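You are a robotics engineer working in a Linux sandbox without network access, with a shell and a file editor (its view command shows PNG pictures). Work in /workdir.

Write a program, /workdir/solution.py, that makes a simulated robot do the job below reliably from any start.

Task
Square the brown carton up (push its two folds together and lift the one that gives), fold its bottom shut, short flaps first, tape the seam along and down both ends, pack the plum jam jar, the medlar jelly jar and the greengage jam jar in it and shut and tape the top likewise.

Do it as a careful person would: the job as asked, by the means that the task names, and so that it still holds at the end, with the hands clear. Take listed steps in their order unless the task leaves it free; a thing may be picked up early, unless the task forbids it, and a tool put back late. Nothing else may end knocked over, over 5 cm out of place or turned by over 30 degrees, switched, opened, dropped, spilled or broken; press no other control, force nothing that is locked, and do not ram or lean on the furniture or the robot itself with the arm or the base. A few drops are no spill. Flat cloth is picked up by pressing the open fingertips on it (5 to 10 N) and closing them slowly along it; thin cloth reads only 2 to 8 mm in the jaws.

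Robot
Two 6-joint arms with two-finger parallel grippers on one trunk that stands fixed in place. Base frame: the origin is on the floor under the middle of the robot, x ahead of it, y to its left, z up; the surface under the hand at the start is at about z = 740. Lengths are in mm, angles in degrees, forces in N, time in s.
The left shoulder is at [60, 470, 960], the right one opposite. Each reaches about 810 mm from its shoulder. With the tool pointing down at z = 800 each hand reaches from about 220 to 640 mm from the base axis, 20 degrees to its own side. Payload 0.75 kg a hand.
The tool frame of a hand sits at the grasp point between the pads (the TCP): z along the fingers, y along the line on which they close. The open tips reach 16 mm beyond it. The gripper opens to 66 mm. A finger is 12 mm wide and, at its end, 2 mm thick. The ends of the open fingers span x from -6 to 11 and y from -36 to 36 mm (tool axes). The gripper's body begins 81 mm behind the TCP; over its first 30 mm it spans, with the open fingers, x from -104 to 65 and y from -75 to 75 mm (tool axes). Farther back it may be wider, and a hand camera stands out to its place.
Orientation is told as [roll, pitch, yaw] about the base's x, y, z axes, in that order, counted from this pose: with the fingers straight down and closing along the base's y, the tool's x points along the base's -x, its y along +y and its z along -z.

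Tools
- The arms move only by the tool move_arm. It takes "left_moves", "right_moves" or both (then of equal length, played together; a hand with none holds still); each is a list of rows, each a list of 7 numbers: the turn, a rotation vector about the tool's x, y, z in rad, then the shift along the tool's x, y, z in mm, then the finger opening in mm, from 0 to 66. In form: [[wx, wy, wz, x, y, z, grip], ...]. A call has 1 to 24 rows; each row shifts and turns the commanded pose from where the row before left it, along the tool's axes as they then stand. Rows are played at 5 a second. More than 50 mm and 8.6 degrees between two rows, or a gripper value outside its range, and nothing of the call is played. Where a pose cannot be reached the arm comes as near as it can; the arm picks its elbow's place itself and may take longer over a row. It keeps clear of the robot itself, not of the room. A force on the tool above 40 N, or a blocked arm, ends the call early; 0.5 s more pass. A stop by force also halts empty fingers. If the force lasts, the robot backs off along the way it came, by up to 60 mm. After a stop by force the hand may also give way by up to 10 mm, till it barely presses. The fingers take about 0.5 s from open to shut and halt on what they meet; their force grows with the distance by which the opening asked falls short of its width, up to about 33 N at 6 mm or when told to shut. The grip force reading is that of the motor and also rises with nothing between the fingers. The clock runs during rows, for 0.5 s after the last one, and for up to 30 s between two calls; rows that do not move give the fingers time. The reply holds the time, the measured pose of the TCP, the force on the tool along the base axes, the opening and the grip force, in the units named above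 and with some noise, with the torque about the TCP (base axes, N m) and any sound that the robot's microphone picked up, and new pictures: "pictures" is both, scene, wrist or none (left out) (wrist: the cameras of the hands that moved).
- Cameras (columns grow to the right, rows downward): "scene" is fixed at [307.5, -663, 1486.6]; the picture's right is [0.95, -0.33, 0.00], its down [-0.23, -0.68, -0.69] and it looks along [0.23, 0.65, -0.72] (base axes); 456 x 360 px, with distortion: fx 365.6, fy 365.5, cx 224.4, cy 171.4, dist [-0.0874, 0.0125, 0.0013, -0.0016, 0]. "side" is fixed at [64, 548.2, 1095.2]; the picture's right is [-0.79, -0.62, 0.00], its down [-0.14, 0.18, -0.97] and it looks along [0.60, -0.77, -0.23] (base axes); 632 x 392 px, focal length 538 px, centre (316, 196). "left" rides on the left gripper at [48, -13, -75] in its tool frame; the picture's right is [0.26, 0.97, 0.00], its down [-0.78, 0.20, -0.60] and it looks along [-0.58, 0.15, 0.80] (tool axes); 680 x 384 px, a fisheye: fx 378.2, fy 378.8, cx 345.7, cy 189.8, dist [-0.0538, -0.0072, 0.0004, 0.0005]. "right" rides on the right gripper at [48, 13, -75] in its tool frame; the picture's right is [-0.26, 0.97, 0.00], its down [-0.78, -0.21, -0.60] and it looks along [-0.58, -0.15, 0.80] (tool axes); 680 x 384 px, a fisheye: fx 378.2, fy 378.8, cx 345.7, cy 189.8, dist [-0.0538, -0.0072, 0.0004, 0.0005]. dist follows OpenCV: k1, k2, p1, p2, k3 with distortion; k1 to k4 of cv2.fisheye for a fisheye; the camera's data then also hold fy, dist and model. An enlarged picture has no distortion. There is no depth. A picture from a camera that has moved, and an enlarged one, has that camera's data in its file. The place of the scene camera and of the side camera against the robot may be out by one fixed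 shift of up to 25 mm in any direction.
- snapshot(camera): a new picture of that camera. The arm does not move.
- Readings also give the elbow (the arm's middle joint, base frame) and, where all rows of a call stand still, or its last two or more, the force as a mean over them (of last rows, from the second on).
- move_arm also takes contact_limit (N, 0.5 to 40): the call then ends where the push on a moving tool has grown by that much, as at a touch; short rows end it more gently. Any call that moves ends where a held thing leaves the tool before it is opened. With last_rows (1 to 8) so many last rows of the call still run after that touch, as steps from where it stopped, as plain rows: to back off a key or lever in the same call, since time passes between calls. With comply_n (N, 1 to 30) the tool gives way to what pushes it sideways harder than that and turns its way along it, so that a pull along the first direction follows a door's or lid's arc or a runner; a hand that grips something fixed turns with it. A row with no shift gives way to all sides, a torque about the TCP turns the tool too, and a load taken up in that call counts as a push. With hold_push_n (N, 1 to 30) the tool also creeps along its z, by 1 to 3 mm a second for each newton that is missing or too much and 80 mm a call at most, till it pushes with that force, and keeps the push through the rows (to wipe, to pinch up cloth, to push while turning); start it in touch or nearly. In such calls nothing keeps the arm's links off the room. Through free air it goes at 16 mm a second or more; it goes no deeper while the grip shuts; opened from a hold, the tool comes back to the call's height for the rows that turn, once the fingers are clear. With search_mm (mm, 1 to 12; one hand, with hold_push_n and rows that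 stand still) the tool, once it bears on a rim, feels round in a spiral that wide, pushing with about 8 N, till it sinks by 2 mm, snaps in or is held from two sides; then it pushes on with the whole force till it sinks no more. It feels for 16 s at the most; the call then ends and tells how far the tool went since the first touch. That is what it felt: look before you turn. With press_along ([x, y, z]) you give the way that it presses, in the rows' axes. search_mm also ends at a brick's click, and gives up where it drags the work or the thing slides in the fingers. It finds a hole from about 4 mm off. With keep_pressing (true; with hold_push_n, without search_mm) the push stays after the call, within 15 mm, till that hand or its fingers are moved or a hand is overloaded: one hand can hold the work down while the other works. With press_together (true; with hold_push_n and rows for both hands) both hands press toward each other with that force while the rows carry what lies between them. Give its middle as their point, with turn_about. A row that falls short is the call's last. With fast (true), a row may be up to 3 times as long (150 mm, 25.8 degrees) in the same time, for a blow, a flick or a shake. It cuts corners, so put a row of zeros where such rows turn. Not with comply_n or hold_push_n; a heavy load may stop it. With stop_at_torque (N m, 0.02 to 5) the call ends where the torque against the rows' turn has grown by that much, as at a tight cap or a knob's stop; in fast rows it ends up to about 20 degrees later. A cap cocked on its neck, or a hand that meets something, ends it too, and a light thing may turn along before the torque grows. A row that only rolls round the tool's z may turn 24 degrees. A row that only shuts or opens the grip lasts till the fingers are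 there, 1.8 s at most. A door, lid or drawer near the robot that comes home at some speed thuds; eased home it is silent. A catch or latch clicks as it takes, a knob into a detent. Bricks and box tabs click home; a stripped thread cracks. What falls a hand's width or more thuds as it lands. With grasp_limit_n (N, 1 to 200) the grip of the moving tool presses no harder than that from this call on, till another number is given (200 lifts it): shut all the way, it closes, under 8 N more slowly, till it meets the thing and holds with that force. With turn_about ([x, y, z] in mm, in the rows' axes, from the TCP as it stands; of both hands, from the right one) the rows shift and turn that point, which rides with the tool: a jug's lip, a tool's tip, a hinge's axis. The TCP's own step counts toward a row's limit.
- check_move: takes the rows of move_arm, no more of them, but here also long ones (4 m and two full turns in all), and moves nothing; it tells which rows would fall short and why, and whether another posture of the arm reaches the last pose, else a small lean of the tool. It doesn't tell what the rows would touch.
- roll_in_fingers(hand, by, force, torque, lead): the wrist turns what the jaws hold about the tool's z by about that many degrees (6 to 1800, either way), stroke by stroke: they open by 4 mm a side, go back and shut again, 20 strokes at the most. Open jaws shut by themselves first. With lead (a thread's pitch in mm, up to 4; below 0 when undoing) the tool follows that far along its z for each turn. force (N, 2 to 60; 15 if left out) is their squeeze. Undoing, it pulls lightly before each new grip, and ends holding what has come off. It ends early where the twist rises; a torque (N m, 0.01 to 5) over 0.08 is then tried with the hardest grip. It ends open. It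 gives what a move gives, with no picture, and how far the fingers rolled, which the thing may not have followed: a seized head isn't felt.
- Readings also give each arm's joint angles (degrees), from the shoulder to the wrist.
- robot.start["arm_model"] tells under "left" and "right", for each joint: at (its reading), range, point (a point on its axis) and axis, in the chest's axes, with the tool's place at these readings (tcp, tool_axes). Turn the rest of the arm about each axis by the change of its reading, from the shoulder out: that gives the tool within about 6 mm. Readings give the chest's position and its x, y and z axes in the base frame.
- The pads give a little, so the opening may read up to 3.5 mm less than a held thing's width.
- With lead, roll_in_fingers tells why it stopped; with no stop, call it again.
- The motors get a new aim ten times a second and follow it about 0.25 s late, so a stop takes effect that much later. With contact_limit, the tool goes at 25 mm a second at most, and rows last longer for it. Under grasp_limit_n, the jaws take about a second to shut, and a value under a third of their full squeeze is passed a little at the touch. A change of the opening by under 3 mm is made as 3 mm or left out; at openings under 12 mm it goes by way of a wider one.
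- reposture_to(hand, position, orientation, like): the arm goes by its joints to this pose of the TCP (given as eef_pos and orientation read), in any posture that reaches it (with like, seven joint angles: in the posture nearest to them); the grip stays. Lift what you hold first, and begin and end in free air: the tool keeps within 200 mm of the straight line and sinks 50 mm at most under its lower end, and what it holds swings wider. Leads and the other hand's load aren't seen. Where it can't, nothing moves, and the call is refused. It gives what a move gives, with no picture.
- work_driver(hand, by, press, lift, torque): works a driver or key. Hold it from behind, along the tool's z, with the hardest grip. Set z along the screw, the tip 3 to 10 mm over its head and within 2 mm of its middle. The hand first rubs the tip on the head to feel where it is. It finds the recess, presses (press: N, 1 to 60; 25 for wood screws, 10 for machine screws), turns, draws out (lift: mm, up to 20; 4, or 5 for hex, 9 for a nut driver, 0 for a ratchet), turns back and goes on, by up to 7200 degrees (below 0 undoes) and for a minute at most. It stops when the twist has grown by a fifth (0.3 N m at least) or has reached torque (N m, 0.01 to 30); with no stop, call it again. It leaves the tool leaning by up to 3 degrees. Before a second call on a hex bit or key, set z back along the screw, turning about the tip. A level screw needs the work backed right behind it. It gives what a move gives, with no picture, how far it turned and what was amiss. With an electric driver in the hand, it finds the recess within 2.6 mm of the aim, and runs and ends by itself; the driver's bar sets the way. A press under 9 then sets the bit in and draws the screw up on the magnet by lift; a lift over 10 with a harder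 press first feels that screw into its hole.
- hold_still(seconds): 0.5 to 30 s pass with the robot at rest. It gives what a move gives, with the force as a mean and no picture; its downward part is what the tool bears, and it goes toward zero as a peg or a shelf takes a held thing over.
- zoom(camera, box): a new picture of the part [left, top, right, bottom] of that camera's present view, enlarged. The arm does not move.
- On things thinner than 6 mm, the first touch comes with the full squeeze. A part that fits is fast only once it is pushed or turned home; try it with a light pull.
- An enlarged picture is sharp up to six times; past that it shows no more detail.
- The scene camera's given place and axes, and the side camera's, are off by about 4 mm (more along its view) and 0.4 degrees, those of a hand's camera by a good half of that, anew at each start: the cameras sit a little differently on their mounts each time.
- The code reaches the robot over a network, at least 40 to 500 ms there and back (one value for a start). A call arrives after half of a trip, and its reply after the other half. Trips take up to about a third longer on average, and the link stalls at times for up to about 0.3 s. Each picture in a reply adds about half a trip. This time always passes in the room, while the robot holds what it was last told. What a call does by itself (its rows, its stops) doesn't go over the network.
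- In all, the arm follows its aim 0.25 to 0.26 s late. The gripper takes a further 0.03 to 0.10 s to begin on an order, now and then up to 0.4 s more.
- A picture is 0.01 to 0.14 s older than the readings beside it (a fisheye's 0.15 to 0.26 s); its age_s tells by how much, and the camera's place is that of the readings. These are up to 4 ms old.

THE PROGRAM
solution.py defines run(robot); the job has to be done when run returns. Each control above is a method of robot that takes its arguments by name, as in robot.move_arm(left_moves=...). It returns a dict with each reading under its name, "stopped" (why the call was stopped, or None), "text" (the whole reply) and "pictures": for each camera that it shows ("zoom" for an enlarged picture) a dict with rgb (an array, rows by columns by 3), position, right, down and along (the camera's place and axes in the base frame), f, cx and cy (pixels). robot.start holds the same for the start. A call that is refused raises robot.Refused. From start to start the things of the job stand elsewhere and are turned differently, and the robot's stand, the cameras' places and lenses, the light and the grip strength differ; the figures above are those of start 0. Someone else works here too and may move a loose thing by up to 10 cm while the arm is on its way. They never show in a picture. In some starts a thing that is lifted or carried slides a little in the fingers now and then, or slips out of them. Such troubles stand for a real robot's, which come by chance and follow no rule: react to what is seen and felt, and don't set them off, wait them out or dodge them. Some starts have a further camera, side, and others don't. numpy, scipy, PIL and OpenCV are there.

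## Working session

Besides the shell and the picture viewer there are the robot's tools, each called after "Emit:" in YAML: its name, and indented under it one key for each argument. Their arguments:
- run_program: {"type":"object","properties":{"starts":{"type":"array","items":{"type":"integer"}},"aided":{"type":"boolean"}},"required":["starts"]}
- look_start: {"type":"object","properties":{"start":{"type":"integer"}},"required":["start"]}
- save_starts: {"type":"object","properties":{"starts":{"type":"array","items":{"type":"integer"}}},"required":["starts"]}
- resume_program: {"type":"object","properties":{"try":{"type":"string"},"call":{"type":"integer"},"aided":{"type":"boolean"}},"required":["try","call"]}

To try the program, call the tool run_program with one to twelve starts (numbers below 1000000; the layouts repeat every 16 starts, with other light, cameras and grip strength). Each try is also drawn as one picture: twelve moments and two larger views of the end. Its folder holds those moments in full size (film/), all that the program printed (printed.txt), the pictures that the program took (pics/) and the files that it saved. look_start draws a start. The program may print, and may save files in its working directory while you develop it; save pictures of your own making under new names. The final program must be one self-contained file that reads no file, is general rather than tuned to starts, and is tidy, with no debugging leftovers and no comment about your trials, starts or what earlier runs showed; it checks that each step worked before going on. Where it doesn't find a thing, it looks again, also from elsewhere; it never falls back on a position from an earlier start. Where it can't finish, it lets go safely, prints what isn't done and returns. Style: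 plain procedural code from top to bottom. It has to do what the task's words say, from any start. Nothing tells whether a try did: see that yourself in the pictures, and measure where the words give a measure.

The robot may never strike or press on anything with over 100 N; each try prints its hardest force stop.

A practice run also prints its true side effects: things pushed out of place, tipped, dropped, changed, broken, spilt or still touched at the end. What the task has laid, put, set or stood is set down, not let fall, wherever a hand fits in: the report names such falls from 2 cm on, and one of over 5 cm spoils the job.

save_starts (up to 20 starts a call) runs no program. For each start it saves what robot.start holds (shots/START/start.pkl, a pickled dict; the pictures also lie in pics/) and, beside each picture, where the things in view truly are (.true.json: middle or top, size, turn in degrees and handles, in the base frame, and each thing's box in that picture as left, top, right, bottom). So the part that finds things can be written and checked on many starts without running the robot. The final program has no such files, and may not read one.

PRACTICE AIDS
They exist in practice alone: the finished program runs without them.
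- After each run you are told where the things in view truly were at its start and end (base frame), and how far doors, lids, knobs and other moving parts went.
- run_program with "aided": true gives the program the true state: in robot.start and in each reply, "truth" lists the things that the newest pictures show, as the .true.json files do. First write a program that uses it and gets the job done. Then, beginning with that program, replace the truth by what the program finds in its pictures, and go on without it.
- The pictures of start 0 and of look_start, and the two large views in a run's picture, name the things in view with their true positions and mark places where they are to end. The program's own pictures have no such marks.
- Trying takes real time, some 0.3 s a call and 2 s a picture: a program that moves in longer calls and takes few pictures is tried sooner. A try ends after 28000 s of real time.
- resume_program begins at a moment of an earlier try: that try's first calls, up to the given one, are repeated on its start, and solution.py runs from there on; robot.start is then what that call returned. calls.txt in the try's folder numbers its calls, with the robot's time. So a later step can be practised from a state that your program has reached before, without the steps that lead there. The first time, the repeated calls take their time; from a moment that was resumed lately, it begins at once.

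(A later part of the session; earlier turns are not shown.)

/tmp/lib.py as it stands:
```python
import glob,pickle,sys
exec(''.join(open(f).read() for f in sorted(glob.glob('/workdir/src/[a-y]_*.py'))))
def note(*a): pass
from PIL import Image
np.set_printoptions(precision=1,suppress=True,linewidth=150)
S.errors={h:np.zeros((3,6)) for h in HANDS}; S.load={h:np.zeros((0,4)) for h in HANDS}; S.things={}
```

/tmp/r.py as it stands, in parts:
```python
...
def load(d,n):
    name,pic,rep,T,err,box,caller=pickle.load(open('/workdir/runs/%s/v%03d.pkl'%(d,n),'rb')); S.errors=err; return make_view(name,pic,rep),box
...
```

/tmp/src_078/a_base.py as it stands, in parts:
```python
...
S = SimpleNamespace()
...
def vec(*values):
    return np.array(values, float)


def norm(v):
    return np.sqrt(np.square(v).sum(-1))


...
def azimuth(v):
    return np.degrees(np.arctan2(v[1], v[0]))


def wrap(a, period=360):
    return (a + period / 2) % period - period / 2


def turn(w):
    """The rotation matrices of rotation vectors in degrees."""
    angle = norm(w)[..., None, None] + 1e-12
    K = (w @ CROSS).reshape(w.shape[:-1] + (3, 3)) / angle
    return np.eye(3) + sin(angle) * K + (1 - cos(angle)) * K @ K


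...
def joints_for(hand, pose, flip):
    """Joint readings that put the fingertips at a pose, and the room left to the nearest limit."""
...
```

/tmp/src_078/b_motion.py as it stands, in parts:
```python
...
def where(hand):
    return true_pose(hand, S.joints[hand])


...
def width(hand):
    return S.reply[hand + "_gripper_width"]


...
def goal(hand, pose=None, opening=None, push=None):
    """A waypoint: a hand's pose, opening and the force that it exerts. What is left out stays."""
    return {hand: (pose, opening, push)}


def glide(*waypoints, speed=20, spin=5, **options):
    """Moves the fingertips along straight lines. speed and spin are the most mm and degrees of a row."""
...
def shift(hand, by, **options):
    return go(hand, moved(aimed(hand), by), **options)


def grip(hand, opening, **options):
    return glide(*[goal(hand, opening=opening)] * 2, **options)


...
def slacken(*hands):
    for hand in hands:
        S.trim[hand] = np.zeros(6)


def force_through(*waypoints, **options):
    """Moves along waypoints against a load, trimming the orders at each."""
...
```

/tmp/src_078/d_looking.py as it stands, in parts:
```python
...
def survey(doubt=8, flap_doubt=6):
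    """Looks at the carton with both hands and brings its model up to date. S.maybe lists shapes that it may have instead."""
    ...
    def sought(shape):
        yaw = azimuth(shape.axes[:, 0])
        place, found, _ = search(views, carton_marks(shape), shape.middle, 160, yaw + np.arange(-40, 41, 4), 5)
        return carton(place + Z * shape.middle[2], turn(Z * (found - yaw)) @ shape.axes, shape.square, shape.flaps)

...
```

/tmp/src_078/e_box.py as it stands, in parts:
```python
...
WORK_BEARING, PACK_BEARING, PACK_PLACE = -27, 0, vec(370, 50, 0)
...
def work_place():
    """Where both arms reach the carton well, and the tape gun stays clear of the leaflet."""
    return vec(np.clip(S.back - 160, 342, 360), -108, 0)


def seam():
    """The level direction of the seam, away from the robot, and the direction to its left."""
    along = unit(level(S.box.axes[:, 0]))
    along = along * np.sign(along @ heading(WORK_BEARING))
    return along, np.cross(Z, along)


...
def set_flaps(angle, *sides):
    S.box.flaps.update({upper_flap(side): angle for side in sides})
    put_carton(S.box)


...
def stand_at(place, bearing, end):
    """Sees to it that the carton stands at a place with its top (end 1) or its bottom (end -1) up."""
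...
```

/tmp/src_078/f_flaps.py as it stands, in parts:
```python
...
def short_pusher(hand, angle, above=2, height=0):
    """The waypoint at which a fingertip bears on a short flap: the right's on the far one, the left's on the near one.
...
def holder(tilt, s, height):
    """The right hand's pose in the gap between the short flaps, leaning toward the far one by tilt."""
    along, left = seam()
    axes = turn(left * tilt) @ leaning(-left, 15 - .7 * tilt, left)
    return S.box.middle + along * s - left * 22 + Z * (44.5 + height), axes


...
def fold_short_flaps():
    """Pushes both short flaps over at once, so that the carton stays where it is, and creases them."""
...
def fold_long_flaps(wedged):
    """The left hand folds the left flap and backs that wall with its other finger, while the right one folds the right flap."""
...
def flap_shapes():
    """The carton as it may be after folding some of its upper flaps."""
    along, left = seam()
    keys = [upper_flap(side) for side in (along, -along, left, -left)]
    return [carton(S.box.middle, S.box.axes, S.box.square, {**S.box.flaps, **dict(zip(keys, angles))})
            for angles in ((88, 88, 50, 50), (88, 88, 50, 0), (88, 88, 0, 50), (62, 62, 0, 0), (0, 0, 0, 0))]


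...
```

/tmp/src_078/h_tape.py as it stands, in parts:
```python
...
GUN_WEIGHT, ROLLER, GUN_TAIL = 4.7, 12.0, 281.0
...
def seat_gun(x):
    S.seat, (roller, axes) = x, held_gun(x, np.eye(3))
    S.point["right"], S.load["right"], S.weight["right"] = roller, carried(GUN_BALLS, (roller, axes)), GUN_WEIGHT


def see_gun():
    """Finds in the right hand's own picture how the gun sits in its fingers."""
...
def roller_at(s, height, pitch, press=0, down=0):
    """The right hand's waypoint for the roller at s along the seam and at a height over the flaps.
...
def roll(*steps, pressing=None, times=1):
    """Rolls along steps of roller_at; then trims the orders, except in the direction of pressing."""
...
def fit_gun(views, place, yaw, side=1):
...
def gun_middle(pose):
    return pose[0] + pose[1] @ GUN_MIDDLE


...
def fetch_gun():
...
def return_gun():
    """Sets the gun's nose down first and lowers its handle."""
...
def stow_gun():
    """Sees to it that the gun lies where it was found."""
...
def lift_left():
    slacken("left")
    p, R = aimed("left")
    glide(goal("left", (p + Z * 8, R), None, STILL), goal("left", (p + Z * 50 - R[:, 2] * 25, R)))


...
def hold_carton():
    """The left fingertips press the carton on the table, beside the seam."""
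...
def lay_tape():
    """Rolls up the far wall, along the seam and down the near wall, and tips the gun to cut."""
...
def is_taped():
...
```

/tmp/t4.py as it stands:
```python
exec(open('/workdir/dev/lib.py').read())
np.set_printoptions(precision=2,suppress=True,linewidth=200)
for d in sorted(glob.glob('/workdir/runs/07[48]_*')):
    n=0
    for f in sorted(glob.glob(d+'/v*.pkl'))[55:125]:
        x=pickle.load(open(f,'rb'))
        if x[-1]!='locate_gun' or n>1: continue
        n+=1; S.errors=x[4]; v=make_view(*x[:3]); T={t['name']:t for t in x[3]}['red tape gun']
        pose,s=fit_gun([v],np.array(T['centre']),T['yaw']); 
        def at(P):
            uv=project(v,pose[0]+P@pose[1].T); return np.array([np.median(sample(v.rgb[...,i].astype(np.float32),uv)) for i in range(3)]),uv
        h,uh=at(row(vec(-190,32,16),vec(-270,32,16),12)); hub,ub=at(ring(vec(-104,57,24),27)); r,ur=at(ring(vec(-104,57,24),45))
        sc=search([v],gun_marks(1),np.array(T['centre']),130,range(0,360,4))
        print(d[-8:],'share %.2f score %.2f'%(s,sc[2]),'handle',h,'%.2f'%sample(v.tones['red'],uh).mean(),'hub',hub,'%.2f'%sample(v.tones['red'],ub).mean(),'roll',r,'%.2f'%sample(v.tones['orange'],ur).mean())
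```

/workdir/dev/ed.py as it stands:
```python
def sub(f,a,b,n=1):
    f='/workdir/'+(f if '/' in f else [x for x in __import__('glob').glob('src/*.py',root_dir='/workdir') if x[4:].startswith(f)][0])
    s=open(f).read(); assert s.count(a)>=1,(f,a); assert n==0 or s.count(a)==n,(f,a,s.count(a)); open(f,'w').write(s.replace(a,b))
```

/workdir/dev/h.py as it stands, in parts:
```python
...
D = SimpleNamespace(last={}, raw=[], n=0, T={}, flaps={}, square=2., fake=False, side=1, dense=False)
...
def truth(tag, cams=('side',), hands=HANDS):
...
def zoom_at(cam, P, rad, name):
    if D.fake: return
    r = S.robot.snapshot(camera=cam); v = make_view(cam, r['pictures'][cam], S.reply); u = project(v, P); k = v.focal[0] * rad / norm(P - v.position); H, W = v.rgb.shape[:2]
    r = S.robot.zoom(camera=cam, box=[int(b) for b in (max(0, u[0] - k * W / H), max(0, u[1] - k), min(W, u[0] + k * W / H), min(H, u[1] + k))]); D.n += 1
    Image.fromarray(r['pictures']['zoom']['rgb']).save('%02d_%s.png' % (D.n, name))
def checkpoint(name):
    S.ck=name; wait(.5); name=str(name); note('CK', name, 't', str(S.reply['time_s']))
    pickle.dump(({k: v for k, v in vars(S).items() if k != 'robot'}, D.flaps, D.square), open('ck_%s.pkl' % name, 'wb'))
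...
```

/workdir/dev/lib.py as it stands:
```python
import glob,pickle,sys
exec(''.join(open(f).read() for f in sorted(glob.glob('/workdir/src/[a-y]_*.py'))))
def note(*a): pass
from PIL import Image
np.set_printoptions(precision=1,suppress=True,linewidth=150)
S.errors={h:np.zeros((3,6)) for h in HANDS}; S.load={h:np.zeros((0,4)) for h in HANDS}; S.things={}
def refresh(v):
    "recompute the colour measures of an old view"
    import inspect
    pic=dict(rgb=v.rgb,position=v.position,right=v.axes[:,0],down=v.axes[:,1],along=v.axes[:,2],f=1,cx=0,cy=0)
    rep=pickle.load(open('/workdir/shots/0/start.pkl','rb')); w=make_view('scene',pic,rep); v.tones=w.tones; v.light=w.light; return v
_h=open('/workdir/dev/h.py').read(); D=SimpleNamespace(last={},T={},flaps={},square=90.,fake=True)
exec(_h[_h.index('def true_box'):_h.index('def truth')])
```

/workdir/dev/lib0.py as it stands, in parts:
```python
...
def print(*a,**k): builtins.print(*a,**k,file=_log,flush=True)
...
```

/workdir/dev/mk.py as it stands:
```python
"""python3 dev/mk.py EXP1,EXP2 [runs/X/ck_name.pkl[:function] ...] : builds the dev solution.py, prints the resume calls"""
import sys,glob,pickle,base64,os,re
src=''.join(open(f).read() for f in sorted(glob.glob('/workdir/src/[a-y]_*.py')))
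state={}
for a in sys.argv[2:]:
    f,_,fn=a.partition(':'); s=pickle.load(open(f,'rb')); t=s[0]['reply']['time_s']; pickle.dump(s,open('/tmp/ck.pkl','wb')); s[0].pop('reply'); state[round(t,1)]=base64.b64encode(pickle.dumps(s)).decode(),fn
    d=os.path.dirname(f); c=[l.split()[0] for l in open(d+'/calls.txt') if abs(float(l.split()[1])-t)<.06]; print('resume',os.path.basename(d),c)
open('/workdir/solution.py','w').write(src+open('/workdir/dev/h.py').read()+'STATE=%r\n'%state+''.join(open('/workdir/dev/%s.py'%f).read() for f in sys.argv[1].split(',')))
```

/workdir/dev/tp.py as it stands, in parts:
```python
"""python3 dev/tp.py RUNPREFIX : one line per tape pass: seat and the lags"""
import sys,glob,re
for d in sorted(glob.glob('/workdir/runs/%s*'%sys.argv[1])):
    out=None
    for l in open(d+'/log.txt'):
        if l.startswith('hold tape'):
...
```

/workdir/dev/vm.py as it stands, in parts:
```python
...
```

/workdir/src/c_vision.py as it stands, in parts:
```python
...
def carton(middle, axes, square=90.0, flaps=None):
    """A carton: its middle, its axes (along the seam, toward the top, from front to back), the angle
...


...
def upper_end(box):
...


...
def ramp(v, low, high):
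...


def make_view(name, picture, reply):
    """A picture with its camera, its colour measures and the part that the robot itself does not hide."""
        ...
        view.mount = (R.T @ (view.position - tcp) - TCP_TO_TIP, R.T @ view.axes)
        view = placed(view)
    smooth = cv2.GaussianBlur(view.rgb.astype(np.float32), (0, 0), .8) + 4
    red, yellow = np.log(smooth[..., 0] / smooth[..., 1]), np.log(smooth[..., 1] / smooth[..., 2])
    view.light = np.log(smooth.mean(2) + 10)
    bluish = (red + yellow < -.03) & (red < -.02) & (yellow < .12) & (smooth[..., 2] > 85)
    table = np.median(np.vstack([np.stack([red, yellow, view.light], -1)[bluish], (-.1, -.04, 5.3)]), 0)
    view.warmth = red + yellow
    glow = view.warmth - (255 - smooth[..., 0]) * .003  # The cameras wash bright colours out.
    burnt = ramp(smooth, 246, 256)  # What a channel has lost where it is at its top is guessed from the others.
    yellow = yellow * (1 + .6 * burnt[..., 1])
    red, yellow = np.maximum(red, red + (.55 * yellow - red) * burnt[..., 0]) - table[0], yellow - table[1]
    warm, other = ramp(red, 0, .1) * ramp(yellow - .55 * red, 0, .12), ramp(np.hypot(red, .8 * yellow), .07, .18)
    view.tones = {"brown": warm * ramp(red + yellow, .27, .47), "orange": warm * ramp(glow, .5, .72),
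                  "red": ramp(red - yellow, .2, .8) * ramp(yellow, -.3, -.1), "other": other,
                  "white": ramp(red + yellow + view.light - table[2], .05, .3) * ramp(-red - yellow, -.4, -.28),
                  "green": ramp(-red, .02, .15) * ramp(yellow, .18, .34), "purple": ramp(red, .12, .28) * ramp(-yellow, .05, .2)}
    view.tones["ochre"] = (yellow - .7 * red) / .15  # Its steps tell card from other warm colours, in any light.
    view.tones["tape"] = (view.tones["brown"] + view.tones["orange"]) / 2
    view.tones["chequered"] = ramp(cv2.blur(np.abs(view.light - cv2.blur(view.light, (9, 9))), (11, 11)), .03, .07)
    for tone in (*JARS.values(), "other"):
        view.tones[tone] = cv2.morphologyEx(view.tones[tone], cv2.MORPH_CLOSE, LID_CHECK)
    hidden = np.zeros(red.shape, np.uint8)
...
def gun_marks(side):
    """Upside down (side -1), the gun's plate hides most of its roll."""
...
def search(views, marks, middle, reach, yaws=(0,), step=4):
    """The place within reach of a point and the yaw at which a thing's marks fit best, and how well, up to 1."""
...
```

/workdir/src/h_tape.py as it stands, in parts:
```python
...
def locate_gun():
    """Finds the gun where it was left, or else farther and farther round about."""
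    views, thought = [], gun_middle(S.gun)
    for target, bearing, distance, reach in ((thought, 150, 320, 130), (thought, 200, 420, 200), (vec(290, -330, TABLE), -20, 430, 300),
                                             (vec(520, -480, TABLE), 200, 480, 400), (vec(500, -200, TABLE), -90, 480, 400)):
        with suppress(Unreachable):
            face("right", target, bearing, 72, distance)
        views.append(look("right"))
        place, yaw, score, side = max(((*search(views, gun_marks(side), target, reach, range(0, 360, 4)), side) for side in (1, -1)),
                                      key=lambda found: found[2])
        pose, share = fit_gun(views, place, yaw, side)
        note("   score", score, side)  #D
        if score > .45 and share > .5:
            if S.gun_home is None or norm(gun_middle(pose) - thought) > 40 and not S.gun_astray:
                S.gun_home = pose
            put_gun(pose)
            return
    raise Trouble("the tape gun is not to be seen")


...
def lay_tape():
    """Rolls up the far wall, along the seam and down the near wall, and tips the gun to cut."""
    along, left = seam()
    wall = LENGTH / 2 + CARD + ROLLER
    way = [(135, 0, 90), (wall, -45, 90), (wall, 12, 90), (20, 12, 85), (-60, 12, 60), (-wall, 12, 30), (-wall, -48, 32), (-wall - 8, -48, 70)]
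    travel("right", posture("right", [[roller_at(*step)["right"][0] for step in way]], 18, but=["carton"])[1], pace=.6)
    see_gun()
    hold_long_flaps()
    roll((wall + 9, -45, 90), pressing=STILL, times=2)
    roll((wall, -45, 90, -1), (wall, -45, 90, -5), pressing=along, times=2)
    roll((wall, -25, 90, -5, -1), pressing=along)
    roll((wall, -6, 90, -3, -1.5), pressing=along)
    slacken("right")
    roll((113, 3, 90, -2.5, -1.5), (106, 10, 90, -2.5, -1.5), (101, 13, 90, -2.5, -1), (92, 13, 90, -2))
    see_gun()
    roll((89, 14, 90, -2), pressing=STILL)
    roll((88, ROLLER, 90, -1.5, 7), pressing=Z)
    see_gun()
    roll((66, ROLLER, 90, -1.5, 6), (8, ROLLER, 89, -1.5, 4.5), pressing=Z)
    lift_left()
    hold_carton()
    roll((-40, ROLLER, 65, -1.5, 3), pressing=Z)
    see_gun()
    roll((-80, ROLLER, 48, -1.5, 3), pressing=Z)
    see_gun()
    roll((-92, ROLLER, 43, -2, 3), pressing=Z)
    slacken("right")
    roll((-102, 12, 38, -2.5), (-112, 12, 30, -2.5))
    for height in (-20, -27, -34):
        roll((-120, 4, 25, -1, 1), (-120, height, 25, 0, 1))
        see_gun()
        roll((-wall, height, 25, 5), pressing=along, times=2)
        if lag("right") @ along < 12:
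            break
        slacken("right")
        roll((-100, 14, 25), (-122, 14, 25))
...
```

```bash
cd /workdir && python3 - <<'E'
exec(open('/workdir/dev/ed.py').read())
sub('c_','''"red": ramp(red - yellow, .2, .8) * ramp(yellow, -.3, -.1), "other": other,''','''"red": ramp((red - yellow) * washed, .2, .8) * ramp(yellow, -.3, -.1), "other": other,''')
sub('c_','''    glow = view.warmth - (255 - smooth[..., 0]) * .003  # The cameras wash bright colours out.
''','''    glow, washed = view.warmth - (255 - smooth[..., 0]) * .003, 1 + ramp(smooth[..., 0], 205, 260)  # Bright colours come out paler.
''')
sub('h_','''    views, thought = [], gun_middle(S.gun)
    for target''','''    def sought(side):
        place, yaw, score = search(views, gun_marks(side), target, reach, range(0, 360, 4))
        pose, share = fit_gun(views, place, yaw, side)
        note("   score", score, side)  #D
        return pose, score + share

    views, thought = [], gun_middle(S.gun)
    for target''')
sub('h_','''        place, yaw, score, side = max(((*search(views, gun_marks(side), target, reach, range(0, 360, 4)), side) for side in (1, -1)),
                                      key=lambda found: found[2])
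        pose, share = fit_gun(views, place, yaw, side)
        note("   score", score, side)  #D
        if score > .45 and share > .5:
''','''        pose, fit = max(map(sought, (1, -1)), key=lambda found: found[1])
        if fit > 1:
''')
E
python3 /tmp/t4.py | cut -c1-32 | paste - - - -; cat > /tmp/t5.py <<'E'
exec(open('/workdir/dev/lib.py').read())
for d in sorted(glob.glob('/workdir/runs/07[1-8]_*')):
    n=0
    for f in sorted(glob.glob(d+'/v*.pkl'))[55:]:
        x=pickle.load(open(f,'rb'))
        if x[0]!='right' or x[-1] not in('locate_gun','survey'): continue
        T={t['name']:t for t in x[3] or []}.get('red tape gun')
        if not T or n>2 or (T.get('tilt',0)<90 and (n or x[-1]!='locate_gun')): continue
        n+=1; S.errors=x[4]; v=make_view(*x[:3]); o=''
        for side in (1,-1):
            p,y,sc=search([v],gun_marks(side),np.array(T['centre']),130,range(0,360,4)); pose,s=fit_gun([v],p,y,side); o+=' | %.2f %.2f off %.0f'%(sc,s,norm(gun_middle(pose)-T['centre']))
        print(d[-12:],f[-8:-4],x[-1],T.get('tilt'),o)
E
python3 /tmp/t5.py
```

```text
_start10 share 1.00 score 0.81 h	_start10 share 0.97 score 0.75 h	_start12 share 0.96 score 0.87 h	_start12 share 1.00 score 0.85 h
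_start14 share 0.97 score 0.71 h	_start14 share 0.98 score 0.87 h	4_start2 share 0.96 score 0.72 h	4_start2 share 0.96 score 0.84 h
_start23 share 1.00 score 0.87 h	_start23 share 1.00 score 0.84 h	4_start3 share 0.99 score 0.85 h	4_start3 share 1.00 score 0.75 h
4_start5 share 0.99 score 0.83 h	4_start5 share 1.00 score 0.61 h	4_start8 share 1.00 score 0.87 h	4_start8 share 1.00 score 0.83 h
8_start0 share 1.00 score 0.70 h	8_start0 share 1.00 score 0.87 h	_start15 share 0.98 score 0.63 h	_start15 share 0.99 score 0.73 h
start150 share 1.00 score 0.87 h	start150 share 1.00 score 0.81 h	start155 share 1.00 score 0.70 h	start155 share 1.00 score 0.75 h
_start23 share 1.00 score 0.87 h	_start23 share 1.00 score 0.72 h	_start27 share 1.00 score 0.75 h	_start27 share 1.00 score 0.81 h
s/071_start0 v107 locate_gun 0  | 0.85 1.00 off 4 | 0.40 0.23 off 59
/071_start13 v078 locate_gun 0  | 0.87 0.98 off 5 | 0.42 0.42 off 52
/071_start17 v128 locate_gun 0  | 0.87 0.98 off 6 | 0.45 0.24 off 63
/071_start20 v098 locate_gun 0  | 0.84 0.99 off 9 | 0.48 0.29 off 95
/071_start23 v072 locate_gun 0  | 0.87 1.00 off 5 | 0.50 0.49 off 44
/071_start27 v071 locate_gun 0  | 0.75 1.00 off 6 | 0.44 0.21 off 46
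s/071_start6 v076 locate_gun 0  | 0.87 0.97 off 12 | 0.44 0.27 off 47
s/071_start6 v103 survey 176  | 0.19 0.93 off 40 | 0.28 0.78 off 100
s/071_start6 v107 survey 176  | 0.25 0.78 off 41 | 0.34 0.96 off 50
s/071_start9 v074 locate_gun 0  | 0.87 0.97 off 2 | 0.45 0.43 off 58
/074_start10 v086 locate_gun 0  | 0.81 1.00 off 9 | 0.42 0.29 off 44
/074_start12 v070 locate_gun 0  | 0.87 0.96 off 6 | 0.42 0.43 off 6
/074_start14 v092 locate_gun 0  | 0.71 0.97 off 6 | 0.47 0.27 off 26
s/074_start2 v091 locate_gun 0  | 0.72 0.96 off 6 | 0.39 0.36 off 27
/074_start23 v069 locate_gun 0  | 0.87 1.00 off 5 | 0.44 0.37 off 56
s/074_start3 v083 locate_gun 0  | 0.85 0.99 off 10 | 0.42 0.32 off 54
s/074_start5 v075 locate_gun 0  | 0.83 0.99 off 6 | 0.40 0.46 off 51
s/074_start8 v093 locate_gun 0  | 0.87 1.00 off 4 | 0.42 0.41 off 80
s/078_start0 v090 locate_gun 0  | 0.70 1.00 off 3 | 0.41 0.42 off 27
/078_start15 v090 locate_gun 0  | 0.63 0.96 off 12 | 0.38 0.33 off 18
078_start150 v074 locate_gun 0  | 0.87 1.00 off 10 | 0.43 0.11 off 81
078_start155 v076 locate_gun 0  | 0.70 1.00 off 5 | 0.40 0.36 off 25
/078_start23 v072 locate_gun 0  | 0.87 1.00 off 5 | 0.44 0.35 off 57
/078_start27 v070 locate_gun 0  | 0.75 1.00 off 5 | 0.44 0.25 off 41
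```

```bash
cd /workdir && python3 - <<'E'
exec(open('/workdir/dev/ed.py').read())
sub('h_','''        if fit > 1:
''','''        if fit > 1.45 - .08 * len(views):
''')
E
python3 dev/tp.py 078 | cut -c1-250; grep -B6 -A3 "missed the jar" runs/078_start150/log.txt | cut -c1-160
```

```text
0: [-3 0 p-1] [-1 -1 p-0] 8 9 8 [0 -2 p1] z-1 [0 -2 p2] z1 z3 z2 z2 -2 1 -5 -7 ######## ############# 
0: [-3 -0 p-1] [-2 -0 p-1] 8 10 8 [-0 -0 p1] z-2 [-1 -1 p2] z0 z3 z4 z3 0 6 1 0 ######## ##########??? 
None
15: [-4 -0 p-3] [-2 1 p-2] 1 2 1 [-0 3 p-1] z1 [-1 3 p-0] z1 z1 z2 z1 -1 1 -3 -6 ######## ############# 
150: [-3 0 p-4] [-3 2 p-4] 0 2 0 [-0 2 p-3] z0 [-1 0 p-0] z2 z2 z2 z2 2 4 -1 -7 ######## ..########### 
150: [-4 -0 p-3] [-3 1 p-3] 0 1 -1 [-1 1 p-3] z-3 [-0 0 p0] z3 z3 z3 z3 2 4 0 -5 ######## ..########??? 
150: [-6 -1 p-3] [-6 3 p-5] 0 0 -2 [-4 3 p-4] z2 [-4 2 p-4] z3 z2 z3 z2 -1 1 -4 -8 ######## ?.########??? 
150: [-3 0 p-3] [-3 1 p-3] 0 1 -2 [-0 2 p-2] z-4 [0 1 p-0] z2 z2 z2 z2 1 2 -3 -7 ######## ##########??? 
150: [-6 0 p-5] [-6 1 p-4] 1 2 -3 [-3 1 p-3] z2 [-2 2 p-2] z1 z1 z2 z2 3 6 0 -3 ######## ..########??? 
150: [-7 0 p-5] [-7 -0 p-5] 3 3 2 [-4 2 p-5] z1 [-5 2 p-3] z1 z1 z2 z2 6 11 7 4 ######## ##########??? 
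155: [-3 -1 p-3] [-5 1 p-4] 6 7 4 [-2 2 p-2] z-2 [-2 2 p-2] z-4 z1 z1 z0 4 10 5 0 ######## ##########??? 
155: [-1 -1 p-1] [-2 -0 p-1] 5 8 7 [0 1 p1] z-4 [1 1 p1] z-5 z1 z0 z-2 5 12 6 4 ######## ####.....#??? 
155: [-2 -2 p-2] [-3 -1 p-1] 7 8 7 [-0 0 p-0] z-5 [-1 0 p0] z-4 z1 z0 z-2 7 12 10 7 ######## ##########??? 
23: [-3 -0 p-3] [-3 -1 p-2] 0 1 0 [1 -1 p-1] z1 [0 -1 p1] z2 z2 z0 z1 3 6 -4 -8 ######## ############# 
23: [-2 -0 p-2] [-1 -2 p0] 0 0 -2 [2 -0 p-0] z-1 [3 -0 p-1] z-1 z3 z2 z2 4 6 1 -3 ######## ##########??? 
27: [-2 -2 p-1] [-2 -1 p-2] 8 9 9 [1 -2 p0] z-1 [0 -2 p2] z-2 z1 z-2 z0 0 3 -1 -2 ######## ##########??? 
27: [0 -2 p-0] [-0 -1 p-0] 9 10 10 [2 0 p2] z-3 [2 -1 p2] z-1 z2 z2 z1 0 5 1 0 ######## ############# 
None
plum jam jar:((374 234 0) 0 0.72) medlar jelly jar:((318 150 0) 0 0.61) greengage jam jar:((410 30 0) 0 0.72) ((472 -508 0) 0 0.63) ((510 -215 0) 2 0.86)
CK 1 t 119.6
plum jam jar (378 233 772) False 0.76 0.99
hold jar 47 (-0.43 0.24 -1.1)
medlar jelly jar (320 155 772) False 0.69 1
hold jar 0 (0.39 1.2 -2)
TROUBLE park_jars the fingers have missed the jar t 153.3
survey 0.98 C (259 -229 745) yaw -93 up (57 -3 0) sq 1.5 
  is C (266 -226 746) yaw -92 up (57 -2 -0) sq 2 
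plum jam jar (590 399 772) False 0.8 1
```

```bash
cd /workdir && python3 dev/vm.py 078_start150 tape_shows 4 .5 0 12 | cut -c1-100; grep -n -A28 "^held" runs/078_start150/log.txt | sed -n 1,60p | cut -c1-120
```

```text
v096.pkl left 906.4; v097.pkl left 912.3; v098.pkl left 914.6; v099.pkl left 917.3; v100.pkl left 92
84:held C (347 -104 859) yaw -27 up (-0 0 -57) sq 87 lb:90 fb:90 bb:90 rb:90 L (-2 0 -1) (-0 -6 20) 25 R (1 3 1) (-2 -0 
85-(124 -45 90) lag (-1 -1 -0)
86-(116 -45 90 -5) lag (0 3 0)
87-(116 -25 90 -5 -1) lag (2 2 -0)
88-(116 -6 90 -3 -1.5) lag (-0 -0 -2)
89-(92 13 90 -2) lag (-6 -3 -3)
90-   seat (-0.16 -1 2.1 -0.8 -2.9 4.6) 0.82 23
91-(89 14 90 -2) lag (-6 -4 -4)
92-(88 12 90 -1.5 7) lag (-5 0 0)
93-   seat (-0.62 -1.6 0.27 -0.65 -0.14 3.7) 0.84 23
94-(8 12 89 -1.5 4.5) lag (4 2 2)
95-posture left 24 0 (50 36 60 -151 -55 -47)
96-(-40 12 65 -1.5 3) lag (-2 2 -0)
97-   seat (-1 -0.95 1.8 -0.15 2.4 5.7) 0.89 23
98-(-80 12 48 -1.5 3) lag (-2 2 -1)
99-   seat (-1.3 -0.77 2.2 0.02 2.2 6.3) 0.87 23
100-(-92 12 43 -2 3) lag (-3 2 0)
101-(-112 12 30 -2.5) lag (-9 2 3)
102-(-120 -20 25 0 1) lag (-5 0 3)
103-   seat (-1.5 -1.7 2.9 0.81 1.2 -0.08) 0.87 22
104-(-116 -20 25 5) lag (5 0 1)
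105-   seat (-0.53 -1.9 2.6 0.45 0.59 4.3) 0.85 23
106-(-116 -17 25 6) lag (2 3 -1)
107-(-116 -25 25 5.5 1) lag (4 6 -0)
108-   seat (-0.77 -1.3 3 0.06 1.4 9.4) 0.85 23
109-(-116 -36 26 5.5 1) lag (-1 -0 1)
110-   seat (-0.25 -1.6 2.8 1.1 2.3 9.7) 0.86 23
111-(-116 -48 29 5.5 1) lag (-7 -3 1)
112-   seat (0.46 -2 2.9 1.6 2.7 9.9) 0.87 23
--
138:held C (347 -106 859) yaw -26 up (-0 -0 -57) sq 87 ft:3 lb:90 fb:90 bb:90 rb:90 L (-5 -1 4) (-5 -2 22) 26 R (1 2 3) 
139-(124 -45 90) lag (1 -1 0)
140-(116 -45 90 -5) lag (0 -0 0)
141-(116 -25 90 -5 -1) lag (1 -0 0)
142-(116 -6 90 -3 -1.5) lag (-1 4 -1)
143-(92 13 90 -2) lag (2 3 1)
144-   seat (-1.2 -0.12 1.2 1.2 -2.6 -4.2) 0.88 23
145-(89 14 90 -2) lag (-10 1 -2)
146-(88 12 90 -1.5 7) lag (-1 -3 0)
147-   seat (-0.42 -1.7 0.23 -0.22 0.18 4) 0.85 23
148-(8 12 89 -1.5 4.5) lag (4 3 2)
149-(-40 12 65 -1.5 3) lag (-3 3 -2)
150-   seat (-0.79 -1.3 1.6 0.65 2.9 5.6) 0.86 23
151-(-80 12 48 -1.5 3) lag (-3 3 -0)
152-   seat (-0.91 -1.1 2.8 0.96 2.4 5.9) 0.88 23
153-(-92 12 43 -2 3) lag (-3 3 -1)
154-(-112 12 30 -2.5) lag (-10 1 4)
155-(-120 -20 25 0 1) lag (-2 -0 4)
156-   seat (-1.4 -1.6 2.4 1.1 1.4 -0.04) 0.87 23
157-(-116 -20 25 5) lag (4 -0 -0)
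158-   seat (-0.58 -1.9 2.1 1.1 1.1 3.9) 0.85 23
159-(-116 -17 25 6) lag (2 3 -1)
160-(-116 -25 25 5.5 1) lag (4 5 -1)
161-   seat (0.19 -1.8 2.5 1.2 2.4 9.4) 0.84 22
162-(-116 -36 26 5.5 1) lag (-0 -5 1)
163-   seat (0.24 -1.8 2.4 1.5 2.9 9.2) 0.88 23
164-(-116 -48 29 5.5 1) lag (-5 -1 2)
165-   seat (0.33 -1.9 2.6 1.2 3.5 8.8) 0.88 23
166-(-123 -48 70 3) lag (-5 4 -1)
--
```

View /workdir/v/a.png

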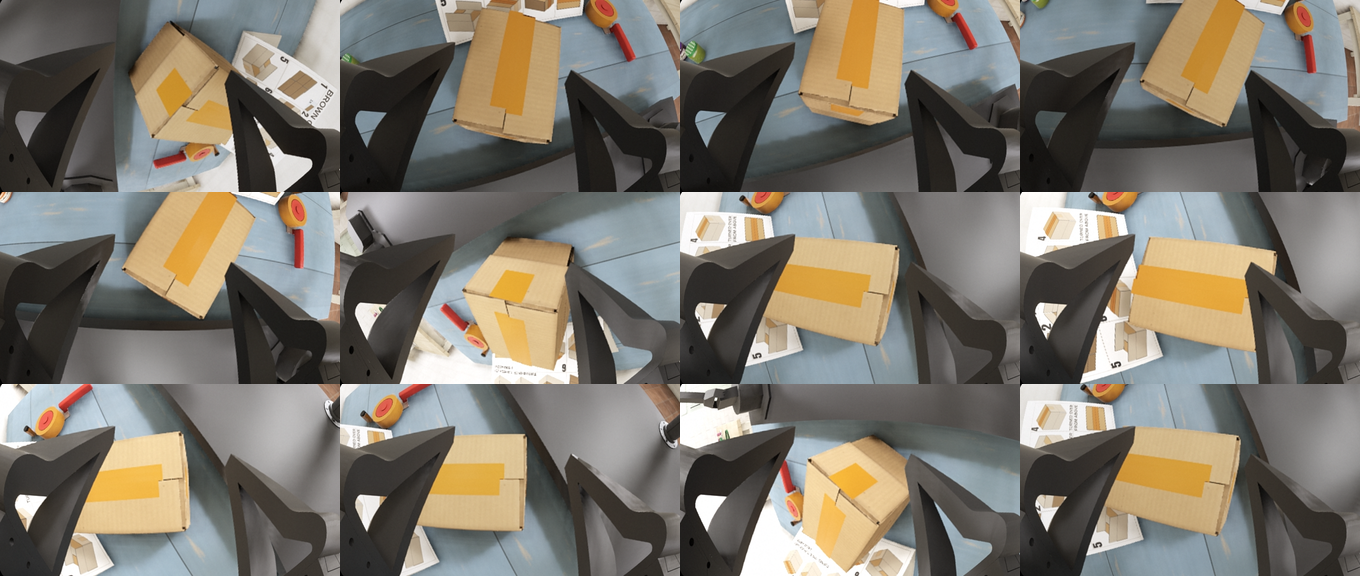

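```bash
cd /workdir && cat > /tmp/t6.py <<'E'
exec(open('/workdir/dev/lib.py').read())
s=pickle.load(open('/workdir/runs/078_start150/ck_6.pkl','rb')); vars(S).update(s[0]); 
for x0 in (342,372):
  b=S.box; S.box=carton(vec(x0,-100,859),turn(Z*wrap(-25-azimuth(seam()[0])))@b.axes,90,b.flaps)
  S.seat=np.zeros(6); S.weight['right']=4.7; seat_gun(S.seat)
  for z in (859,790):
    S.box.middle[2]=z
    for s_ in (8,-40,-80,-95):
        print(x0,z,s_,[(p,round(max(joints_for('right',roller_at(s_,12,p,-1.5,3)['right'][0],f)[1] for f in (1,-1)))) for p in (90,80,70,60,50,40,30)])
E
python3 /tmp/t6.py; cat > dev/x30.py <<'E'
def experiment():
    D.dense=True
    stow_gun(); stand_at(work_place(), WORK_BEARING, upper_end(S.box)); fetch_gun(); checkpoint('gun'); lay_tape(); return_gun(); survey(); is_taped()
E
python3 dev/mk.py yt,x30 runs/078_start150/ck_6.pkl
```

```text
342 859 8 [(90, 44), (80, 38), (70, 35), (60, 37), (50, 42), (40, 49), (30, 56)]
342 859 -40 [(90, 41), (80, 38), (70, 38), (60, 43), (50, 49), (40, 55), (30, 59)]
342 859 -80 [(90, 39), (80, 39), (70, 42), (60, 47), (50, 54), (40, 61), (30, 55)]
342 859 -95 [(90, 39), (80, 39), (70, 43), (60, 49), (50, 56), (40, 60), (30, 53)]
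342 790 8 [(90, 32), (80, 25), (70, 23), (60, 28), (50, 39), (40, 48), (30, 55)]
342 790 -40 [(90, 28), (80, 25), (70, 27), (60, 34), (50, 43), (40, 52), (30, 52)]
342 790 -80 [(90, 26), (80, 26), (70, 31), (60, 39), (50, 48), (40, 56), (30, 48)]
342 790 -95 [(90, 26), (80, 26), (70, 33), (60, 41), (50, 50), (40, 55), (30, 47)]
372 859 8 [(90, 46), (80, 39), (70, 35), (60, 34), (50, 38), (40, 45), (30, 52)]
372 859 -40 [(90, 42), (80, 38), (70, 37), (60, 39), (50, 45), (40, 51), (30, 58)]
372 859 -80 [(90, 40), (80, 38), (70, 40), (60, 44), (50, 50), (40, 57), (30, 55)]
372 859 -95 [(90, 40), (80, 38), (70, 41), (60, 46), (50, 52), (40, 58), (30, 54)]
372 790 8 [(90, 34), (80, 26), (70, 22), (60, 24), (50, 36), (40, 46), (30, 51)]
372 790 -40 [(90, 30), (80, 25), (70, 25), (60, 30), (50, 40), (40, 48), (30, 52)]
372 790 -80 [(90, 28), (80, 25), (70, 28), (60, 35), (50, 44), (40, 53), (30, 49)]
372 790 -95 [(90, 27), (80, 26), (70, 30), (60, 37), (50, 46), (40, 54), (30, 48)]
resume 078_start150 ['413']
```

```bash
cd /workdir && python3 - <<'E'
exec(open('/workdir/dev/ed.py').read())
sub('h_','''    roll((66, ROLLER, 90, -1.5, 6), (8, ROLLER, 89, -1.5, 4.5), pressing=Z)
    lift_left()
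    hold_carton()
    roll((-40, ROLLER, 65, -1.5, 3), pressing=Z)
    see_gun()
    roll((-80, ROLLER, 48, -1.5, 3), pressing=Z)
    see_gun()
    roll((-92, ROLLER, 43, -2, 3), pressing=Z)
    slacken("right")
''','''    roll((8, ROLLER, 90, -1.5, 7), pressing=Z)
    lift_left()
    hold_carton()
    roll((-45, ROLLER, 88, -1.5, 7), pressing=Z)
    roll((-92, ROLLER, 84, -1.5, 7), pressing=Z)
    roll((-92, ROLLER, 80, -1.5, 4), (-93, ROLLER, 64, -1.5, 3), pressing=Z)
    see_gun()
    roll((-95, ROLLER, 45, -2, 2.5), pressing=Z)
    see_gun()
    slacken("right")
''')
sub('h_','''(wall, 12, 90), (20, 12, 85), (-60, 12, 60), (-wall, 12, 30)''','''(wall, 12, 90), (-92, 12, 84), (-wall, 12, 30)''')
E
python3 dev/mk.py yt,x30 runs/078_start150/ck_6.pkl
```

```text
resume 078_start150 ['413']
```

Emit:
resume_program:
  try: "078_start150"
  call: 413
  aided: true

```text
start 150: the program ran to its end; ended at 931 s after 169 calls; force stops 0; side effects: none; picture: runs/079_start150/film.png
truly, at the start (base frame, mm): brown carton middle [268.0, -156.0, 742.0], turned -92.0 degrees; plum jam jar middle [379.0, 238.0, 772.0], turned -120.0 degrees; brown carton inside top [226.0, -154.0, 813.0], turned -92.0 degrees; medlar jelly jar middle [323.0, 158.0, 772.0], turned -87.0 degrees; greengage jam jar middle [417.0, 37.0, 772.0], turned 110.0 degrees; brown carton left top flap middle [349.0, -129.0, 748.0], turned to 0.0 degrees (shut 90.0, open 0.0); brown carton left wall middle [270.0, -126.0, 748.0], turned to 2.0 degrees (shut 90.0, open 0.0); brown carton front top flap middle [352.0, -159.0, 742.0], turned to 0.0 degrees (shut 90.0, open 0.0); brown carton back top flap middle [347.0, -299.0, 751.0], turned to 0.0 degrees (shut 90.0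, open 0.0); brown carton back wall middle [263.0, -295.0, 751.0], turned to 178.0 degrees (shut 90.0, open 0.0); brown carton left bottom flap middle [190.0, -122.0, 748.0], turned to 0.0 degrees (shut 90.0, open 0.0); brown carton front bottom flap middle [185.0, -152.0, 742.0], turned to 0.0 degrees (shut 90.0, open 0.0); brown carton back bottom flap middle [179.0, -292.0, 751.0], turned to 0.0 degrees (shut 90.0, open 0.0); leaflet middle [610.0, -202.0, 873.0], turned -86.0 degrees
truly, at the end (base frame, mm): brown carton middle [313.0, -167.0, 859.0], turned -27.0 degrees; plum jam jar middle [590.0, 408.0, 772.0], turned -90.0 degrees; brown carton inside top [345.0, -103.0, 901.0], turned -27.0 degrees; medlar jelly jar middle [498.0, 410.0, 772.0], turned -39.0 degrees; greengage jam jar middle [547.0, 322.0, 772.0], turned 140.0 degrees; brown carton right bottom flap middle [408.0, -133.0, 903.0], turned to 90.0 degrees (shut 90.0, open 0.0); brown carton right wall middle [439.0, -150.0, 859.0], turned to 87.3 degrees (shut 90.0, open 0.0); brown carton front bottom flap middle [329.0, -136.0, 907.0], turned to 90.2 degrees (shut 90.0, open 0.0); brown carton back bottom flap middle [367.0, -74.0, 907.0], turned to 90.3 degrees (shut 90.0, open 0.0); leaflet middle [610.0, -202.0, 873.0], turned -86.0 degrees; brown carton right top flap middle [439.0, -151.0, 779.0], turned to 0.1 degrees (shut 90.0, open 0.0); brown carton back wall middle [383.0, -42.0, 859.0], turned to 92.7 degrees (shut 90.0, open 0.0); brown carton left bottom flap middle [288.0, -76.0, 903.0], turned to 90.0 degrees (shut 90.0, open 0.0); brown carton front top flap middle [313.0, -167.0, 775.0], turned to 0.3 degrees (shut 90.0, open 0.0); brown carton left wall middle [257.0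, -59.0, 859.0], turned to 87.3 degrees (shut 90.0, open 0.0); brown carton back top flap middle [383.0, -43.0, 775.0], turned to 1.8 degrees (shut 90.0, open 0.0)
truly, parts that move: brown carton left top flap turns from 90 (shut) to 0 (open) degrees: 0 at the start, 0 to 0 on the way, -0 at the end; brown carton left wall turns from 90 (shut) to 0 (open) degrees: 2 at the start, 2 to 135 on the way, 87.3 at the end; brown carton front top flap turns from 90 (shut) to 0 (open) degrees: 0 at the start, -2.1 to 5.5 on the way, 0.3 at the end; brown carton back top flap turns from 90 (shut) to 0 (open) degrees: 0 at the start, -3.4 to 6.7 on the way, 1.8 at the end; brown carton back wall turns from 90 (shut) to 0 (open) degrees: 178 at the start, 45 to 178 on the way, 92.7 at the end; brown carton left bottom flap turns from 90 (shut) to 0 (open) degrees: 0 at the start, -4.3 to 103 on the way, 90 at the end; brown carton front bottom flap turns from 90 (shut) to 0 (open) degrees: 0 at the start, -1.5 to 90.3 on the way, 90.2 at the end; brown carton back bottom flap turns from 90 (shut) to 0 (open) degrees: 0 at the start, -1.6 to 90.3 on the way, 90.3 at the end
```

```bash
cd /workdir && sed -n '/^held/,$p' runs/079_start150/log.txt | cut -c1-130; python3 dev/vm.py 079_start150 tape_shows 4 .5 | cut -c1-10
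```

```text
held C (346 -109 859) yaw -27 up (-0 -0 -57) sq 87 ft:3 lb:90 fb:90 bb:90 rb:90 L (-3 -2 1) (-3 0 23) 25 R (1 3 2) (-3 -1 -5) 22
(124 -45 90) lag (1 2 -0)
   TRUE roller (128 -40 -5) e 89 axis (0.57 -1) model err (-2 -3 8) box (2 1 -2) 0.46
(116 -45 90 -5) lag (1 -0 0)
   TRUE roller (117 -44 -3) e 89 axis (-5.3 0.01) model err (-1 -1 7) box (2 1 -2) 0.46
(116 -25 90 -5 -1) lag (1 -2 1)
   TRUE roller (116 -25 3) e 89 axis (-1.9 1) model err (1 -2 2) box (2 1 -2) 0.46
(116 -6 90 -3 -1.5) lag (-2 2 -2)
   TRUE roller (117 -4 -8) e 88 axis (-4.6 -0.99) model err (-8 0 8) box (2 1 -3) 0.52
(92 13 90 -2) lag (-7 -2 -4)
   TRUE roller (67 14 -8) e 95 axis (-5.1 0.02) model err (12 -2 8) box (2 1 -3) 0.48
   seat (-1.2 -1.1 1.6 -0.61 -3.9 5.7) 0.87 23
(89 14 90 -2) lag (-7 -2 -3)
   TRUE roller (79 15 -7) e 90 axis (-3.1 0) model err (-1 -2 9) box (2 1 -3) 0.48
(88 12 90 -1.5 7) lag (-7 1 -0)
   TRUE roller (89 15 0) e 87 axis (4.9 -0.01) model err (-11 -1 2) box (2 1 -3) 0.4
   seat (-1.3 -1 0.93 -0.72 -2 2.5) 0.87 23
(8 12 90 -1.5 7) lag (6 3 1)
   TRUE roller (25 15 -0) e 86 axis (1.2 -0) model err (-2 -2 5) box (2 1 -3) 0.4
(-45 12 88 -1.5 7) lag (2 2 0)
   TRUE roller (-40 15 0) e 86 axis (-1.9 0) model err (-2 -1 3) box (2 2 -6) 0.23
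(-92 12 84 -1.5 7) lag (1 1 1)
(-93 12 64 -1.5 3) lag (-8 -5 -1)
   seat (-2.3 -1 1.9 -0.35 -0.33 5.5) 0.87 23
(-95 12 45 -2 2.5) lag (-9 -3 1)
   seat (-2.6 -1.2 1.7 -1.2 0.71 8.5) 0.87 23
(-112 12 30 -2.5) lag (-11 -0 3)
(-120 -20 25 0 1) lag (-7 0 1)
   seat (-3.1 -1.7 2.7 0.12 0.14 2.2) 0.87 23
(-116 -20 25 5) lag (-1 -1 1)
   seat (-3.5 -2.4 2 -1.2 -0.58 2) 0.86 23
(-116 -17 25 6) lag (-0 2 -0)
(-116 -25 25 5.5 1) lag (3 4 -1)
   seat (-3.7 -1.7 1.6 -1.3 1.3 6.8) 0.86 23
(-116 -36 26 5.5 1) lag (-3 -5 2)
   seat (-3.7 -1.5 1.3 -1.3 2.5 6.9) 0.85 23
(-116 -48 29 5.5 1) lag (-7 -2 2)
   seat (-3.5 -1.4 1.6 -0.97 3 6.9) 0.87 23
(-123 -48 70 3) lag (-6 5 -1)
(-150 30 60) lag (-2 0 -1)
survey 0.94 C (343 -109 857) yaw -27 up (-0 -0 -57) sq 87 fb:90 bb:90 lb:90 rb:90
  is C (348 -105 859) yaw -27 up (0 -0 -57) sq 87 lb:90 fb:90 bb:90 rb:90
tape (105 107 104 106 106 105 106 106)
tape (91 86 84 81 81 77 77 76 76 77 78 79 83)
tape (57 52 50 48 47 48 44 46)
v023.pkl l
```

View /workdir/v/a.png

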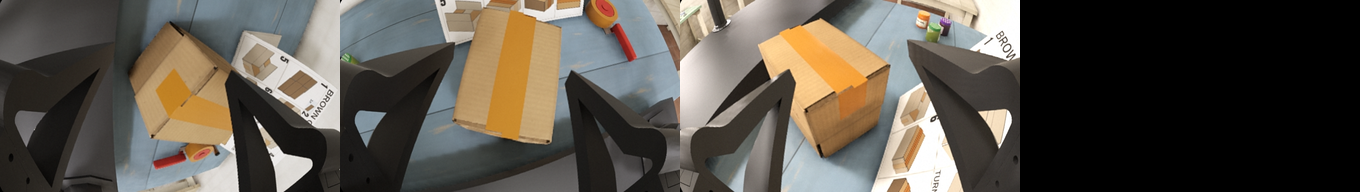

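```bash
cd /workdir && python3 - <<'E'
exec(open('/workdir/dev/ed.py').read())
sub('h_','''(-93, ROLLER, 64, -1.5, 3)''','''(-91, ROLLER, 64, -1.5, 3)''')
sub('h_','''roll((-95, ROLLER, 45, -2, 2.5)''','''roll((-92, ROLLER, 45, -2, 2.5)''')
E
cat > dev/x31.py <<'E'
def experiment():
    S.maybe = flap_shapes(); fold_short_flaps(); checkpoint('held')
    along, left = seam()
    for tilt, s, height, opening in ((26, 32, 4, 0), (26, 17, -7, 0), (26, 3, -12, 0), (26, -5, -12, 28),
                                     (20, -5, -12, 37), (13, -5, -12, 45), (6, 0, -12, 49), (0, 0, -12, 53)):
        force_through(goal("right", holder(tilt, s, height), opening, along * tilt / 12 * (opening > 0)) | goal("left"), speed=4, spin=3)
        b=truth('w%d'%opening,('scene','right','left')); note('   ',where('right')[0]-b.middle, S.box.middle-b.middle)
        if opening>20: zoom_at('scene',S.box.middle+Z*45,130,'z')
    grip("right", min(width("right") + 3, 53))
    slacken("left")
    glide(short_pusher("left", 88, 12), speed=10)
    shift("left", Z * 45 - along * 45, speed=10)
    truth("wedged")  #D
    set_flaps(90, along, -along)
    fold_long_flaps(True); survey(8,12)
E
python3 dev/mk.py yt,x31 runs/078_start6/ck_5.pkl
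```

```text
resume 078_start6 ['319']
```

Emit:
resume_program:
  try: "078_start6"
  call: 319
  aided: true

```text
start 6: the program ran to its end; ended at 637 s after 125 calls; force stops 0; side effects: none; picture: runs/080_start6/film.png
truly, at the start (base frame, mm): brown carton middle [268.0, -156.0, 742.0], turned -92.0 degrees; plum jam jar middle [379.0, 238.0, 772.0], turned -120.0 degrees; brown carton inside top [226.0, -154.0, 813.0], turned -92.0 degrees; medlar jelly jar middle [323.0, 158.0, 772.0], turned -87.0 degrees; greengage jam jar middle [417.0, 37.0, 772.0], turned 110.0 degrees; brown carton left top flap middle [349.0, -129.0, 748.0], turned to 0.0 degrees (shut 90.0, open 0.0); brown carton left wall middle [270.0, -126.0, 748.0], turned to 2.0 degrees (shut 90.0, open 0.0); brown carton front top flap middle [352.0, -159.0, 742.0], turned to 0.0 degrees (shut 90.0, open 0.0); brown carton left bottom flap middle [190.0, -122.0, 748.0], turned to 0.0 degrees (shut 90.0, open 0.0); brown carton back top flap middle [347.0, -299.0, 751.0], turned to 0.0 degrees (shut 90.0, open 0.0); brown carton back wall middle [263.0, -295.0, 751.0], turned to 178.0 degrees (shut 90.0, open 0.0); brown carton front bottom flap middle [185.0, -152.0, 742.0], turned to 0.0 degrees (shut 90.0, open 0.0); brown carton right top flap middle [342.0, -329.0, 744.0], turned to -0.0 degrees (shut 90.0, open 0.0); brown carton right wall middle [262.0, -326.0, 744.0], turned to 2.0 degrees (shut 90.0, open 0.0); leaflet middle [610.0, -202.0, 873.0], turned -86.0 degrees; brown carton back bottom flap middle [179.0, -292.0, 751.0], turned to 0.0 degrees (shut 90.0, open 0.0)
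truly, at the end (base frame, mm): brown carton middle [288.0, -174.0, 859.0], turned -34.0 degrees; plum jam jar middle [592.0, 408.0, 772.0], turned -90.0 degrees; brown carton inside top [328.0, -115.0, 901.0], turned -34.0 degrees; medlar jelly jar middle [500.0, 410.0, 772.0], turned -55.0 degrees; greengage jam jar middle [550.0, 323.0, 772.0], turned 140.0 degrees; brown carton front bottom flap middle [303.0, -153.0, 931.0], turned to 47.3 degrees (shut 90.0, open 0.0); brown carton back bottom flap middle [357.0, -81.0, 930.0], turned to 50.7 degrees (shut 90.0, open 0.0); brown carton left bottom flap middle [275.0, -80.0, 904.0], turned to 88.1 degrees (shut 90.0, open 0.0); brown carton right bottom flap middle [386.0, -153.0, 904.0], turned to 88.2 degrees (shut 90.0, open 0.0); brown carton back wall middle [373.0, -58.0, 859.0], turned to 91.9 degrees (shut 90.0, open 0.0); brown carton left wall middle [246.0, -59.0, 859.0], turned to 88.1 degrees (shut 90.0, open 0.0); brown carton right wall middle [414.0, -174.0, 859.0], turned to 88.1 degrees (shut 90.0, open 0.0); brown carton left top flap middle [246.0, -59.0, 779.0], turned to -0.0 degrees (shut 90.0, open 0.0); brown carton back top flap middle [372.0, -59.0, 775.0], turned to 1.4 degrees (shut 90.0, open 0.0); brown carton front top flap middle [288.0, -174.0, 775.0], turned to 1.5 degrees (shut 90.0, open 0.0); brown carton right top flap middle [414.0, -174.0, 779.0], turned to 0.0 degrees (shut 90.0, open 0.0)
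truly, parts that move: brown carton left top flap turns from 90 (shut) to 0 (open) degrees: 0 at the start, 0 to 0 on the way, -0 at the end; brown carton left wall turns from 90 (shut) to 0 (open) degrees: 2 at the start, 2 to 135 on the way, 88.1 at the end; brown carton front top flap turns from 90 (shut) to 0 (open) degrees: 0 at the start, -1 to 11.3 on the way, 1.5 at the end; brown carton left bottom flap turns from 90 (shut) to 0 (open) degrees: 0 at the start, -4.3 to 102.7 on the way, 88.1 at the end; brown carton back top flap turns from 90 (shut) to 0 (open) degrees: 0 at the start, -2.8 to 9 on the way, 1.4 at the end; brown carton back wall turns from 90 (shut) to 0 (open) degrees: 178 at the start, 45 to 178 on the way, 91.9 at the end; brown carton front bottom flap turns from 90 (shut) to 0 (open) degrees: 0 at the start, -0.3 to 90 on the way, 47.3 at the end; brown carton right top flap turns from 90 (shut) to 0 (open) degrees: -0 at the start, -0 to -0 on the way, 0 at the end
```

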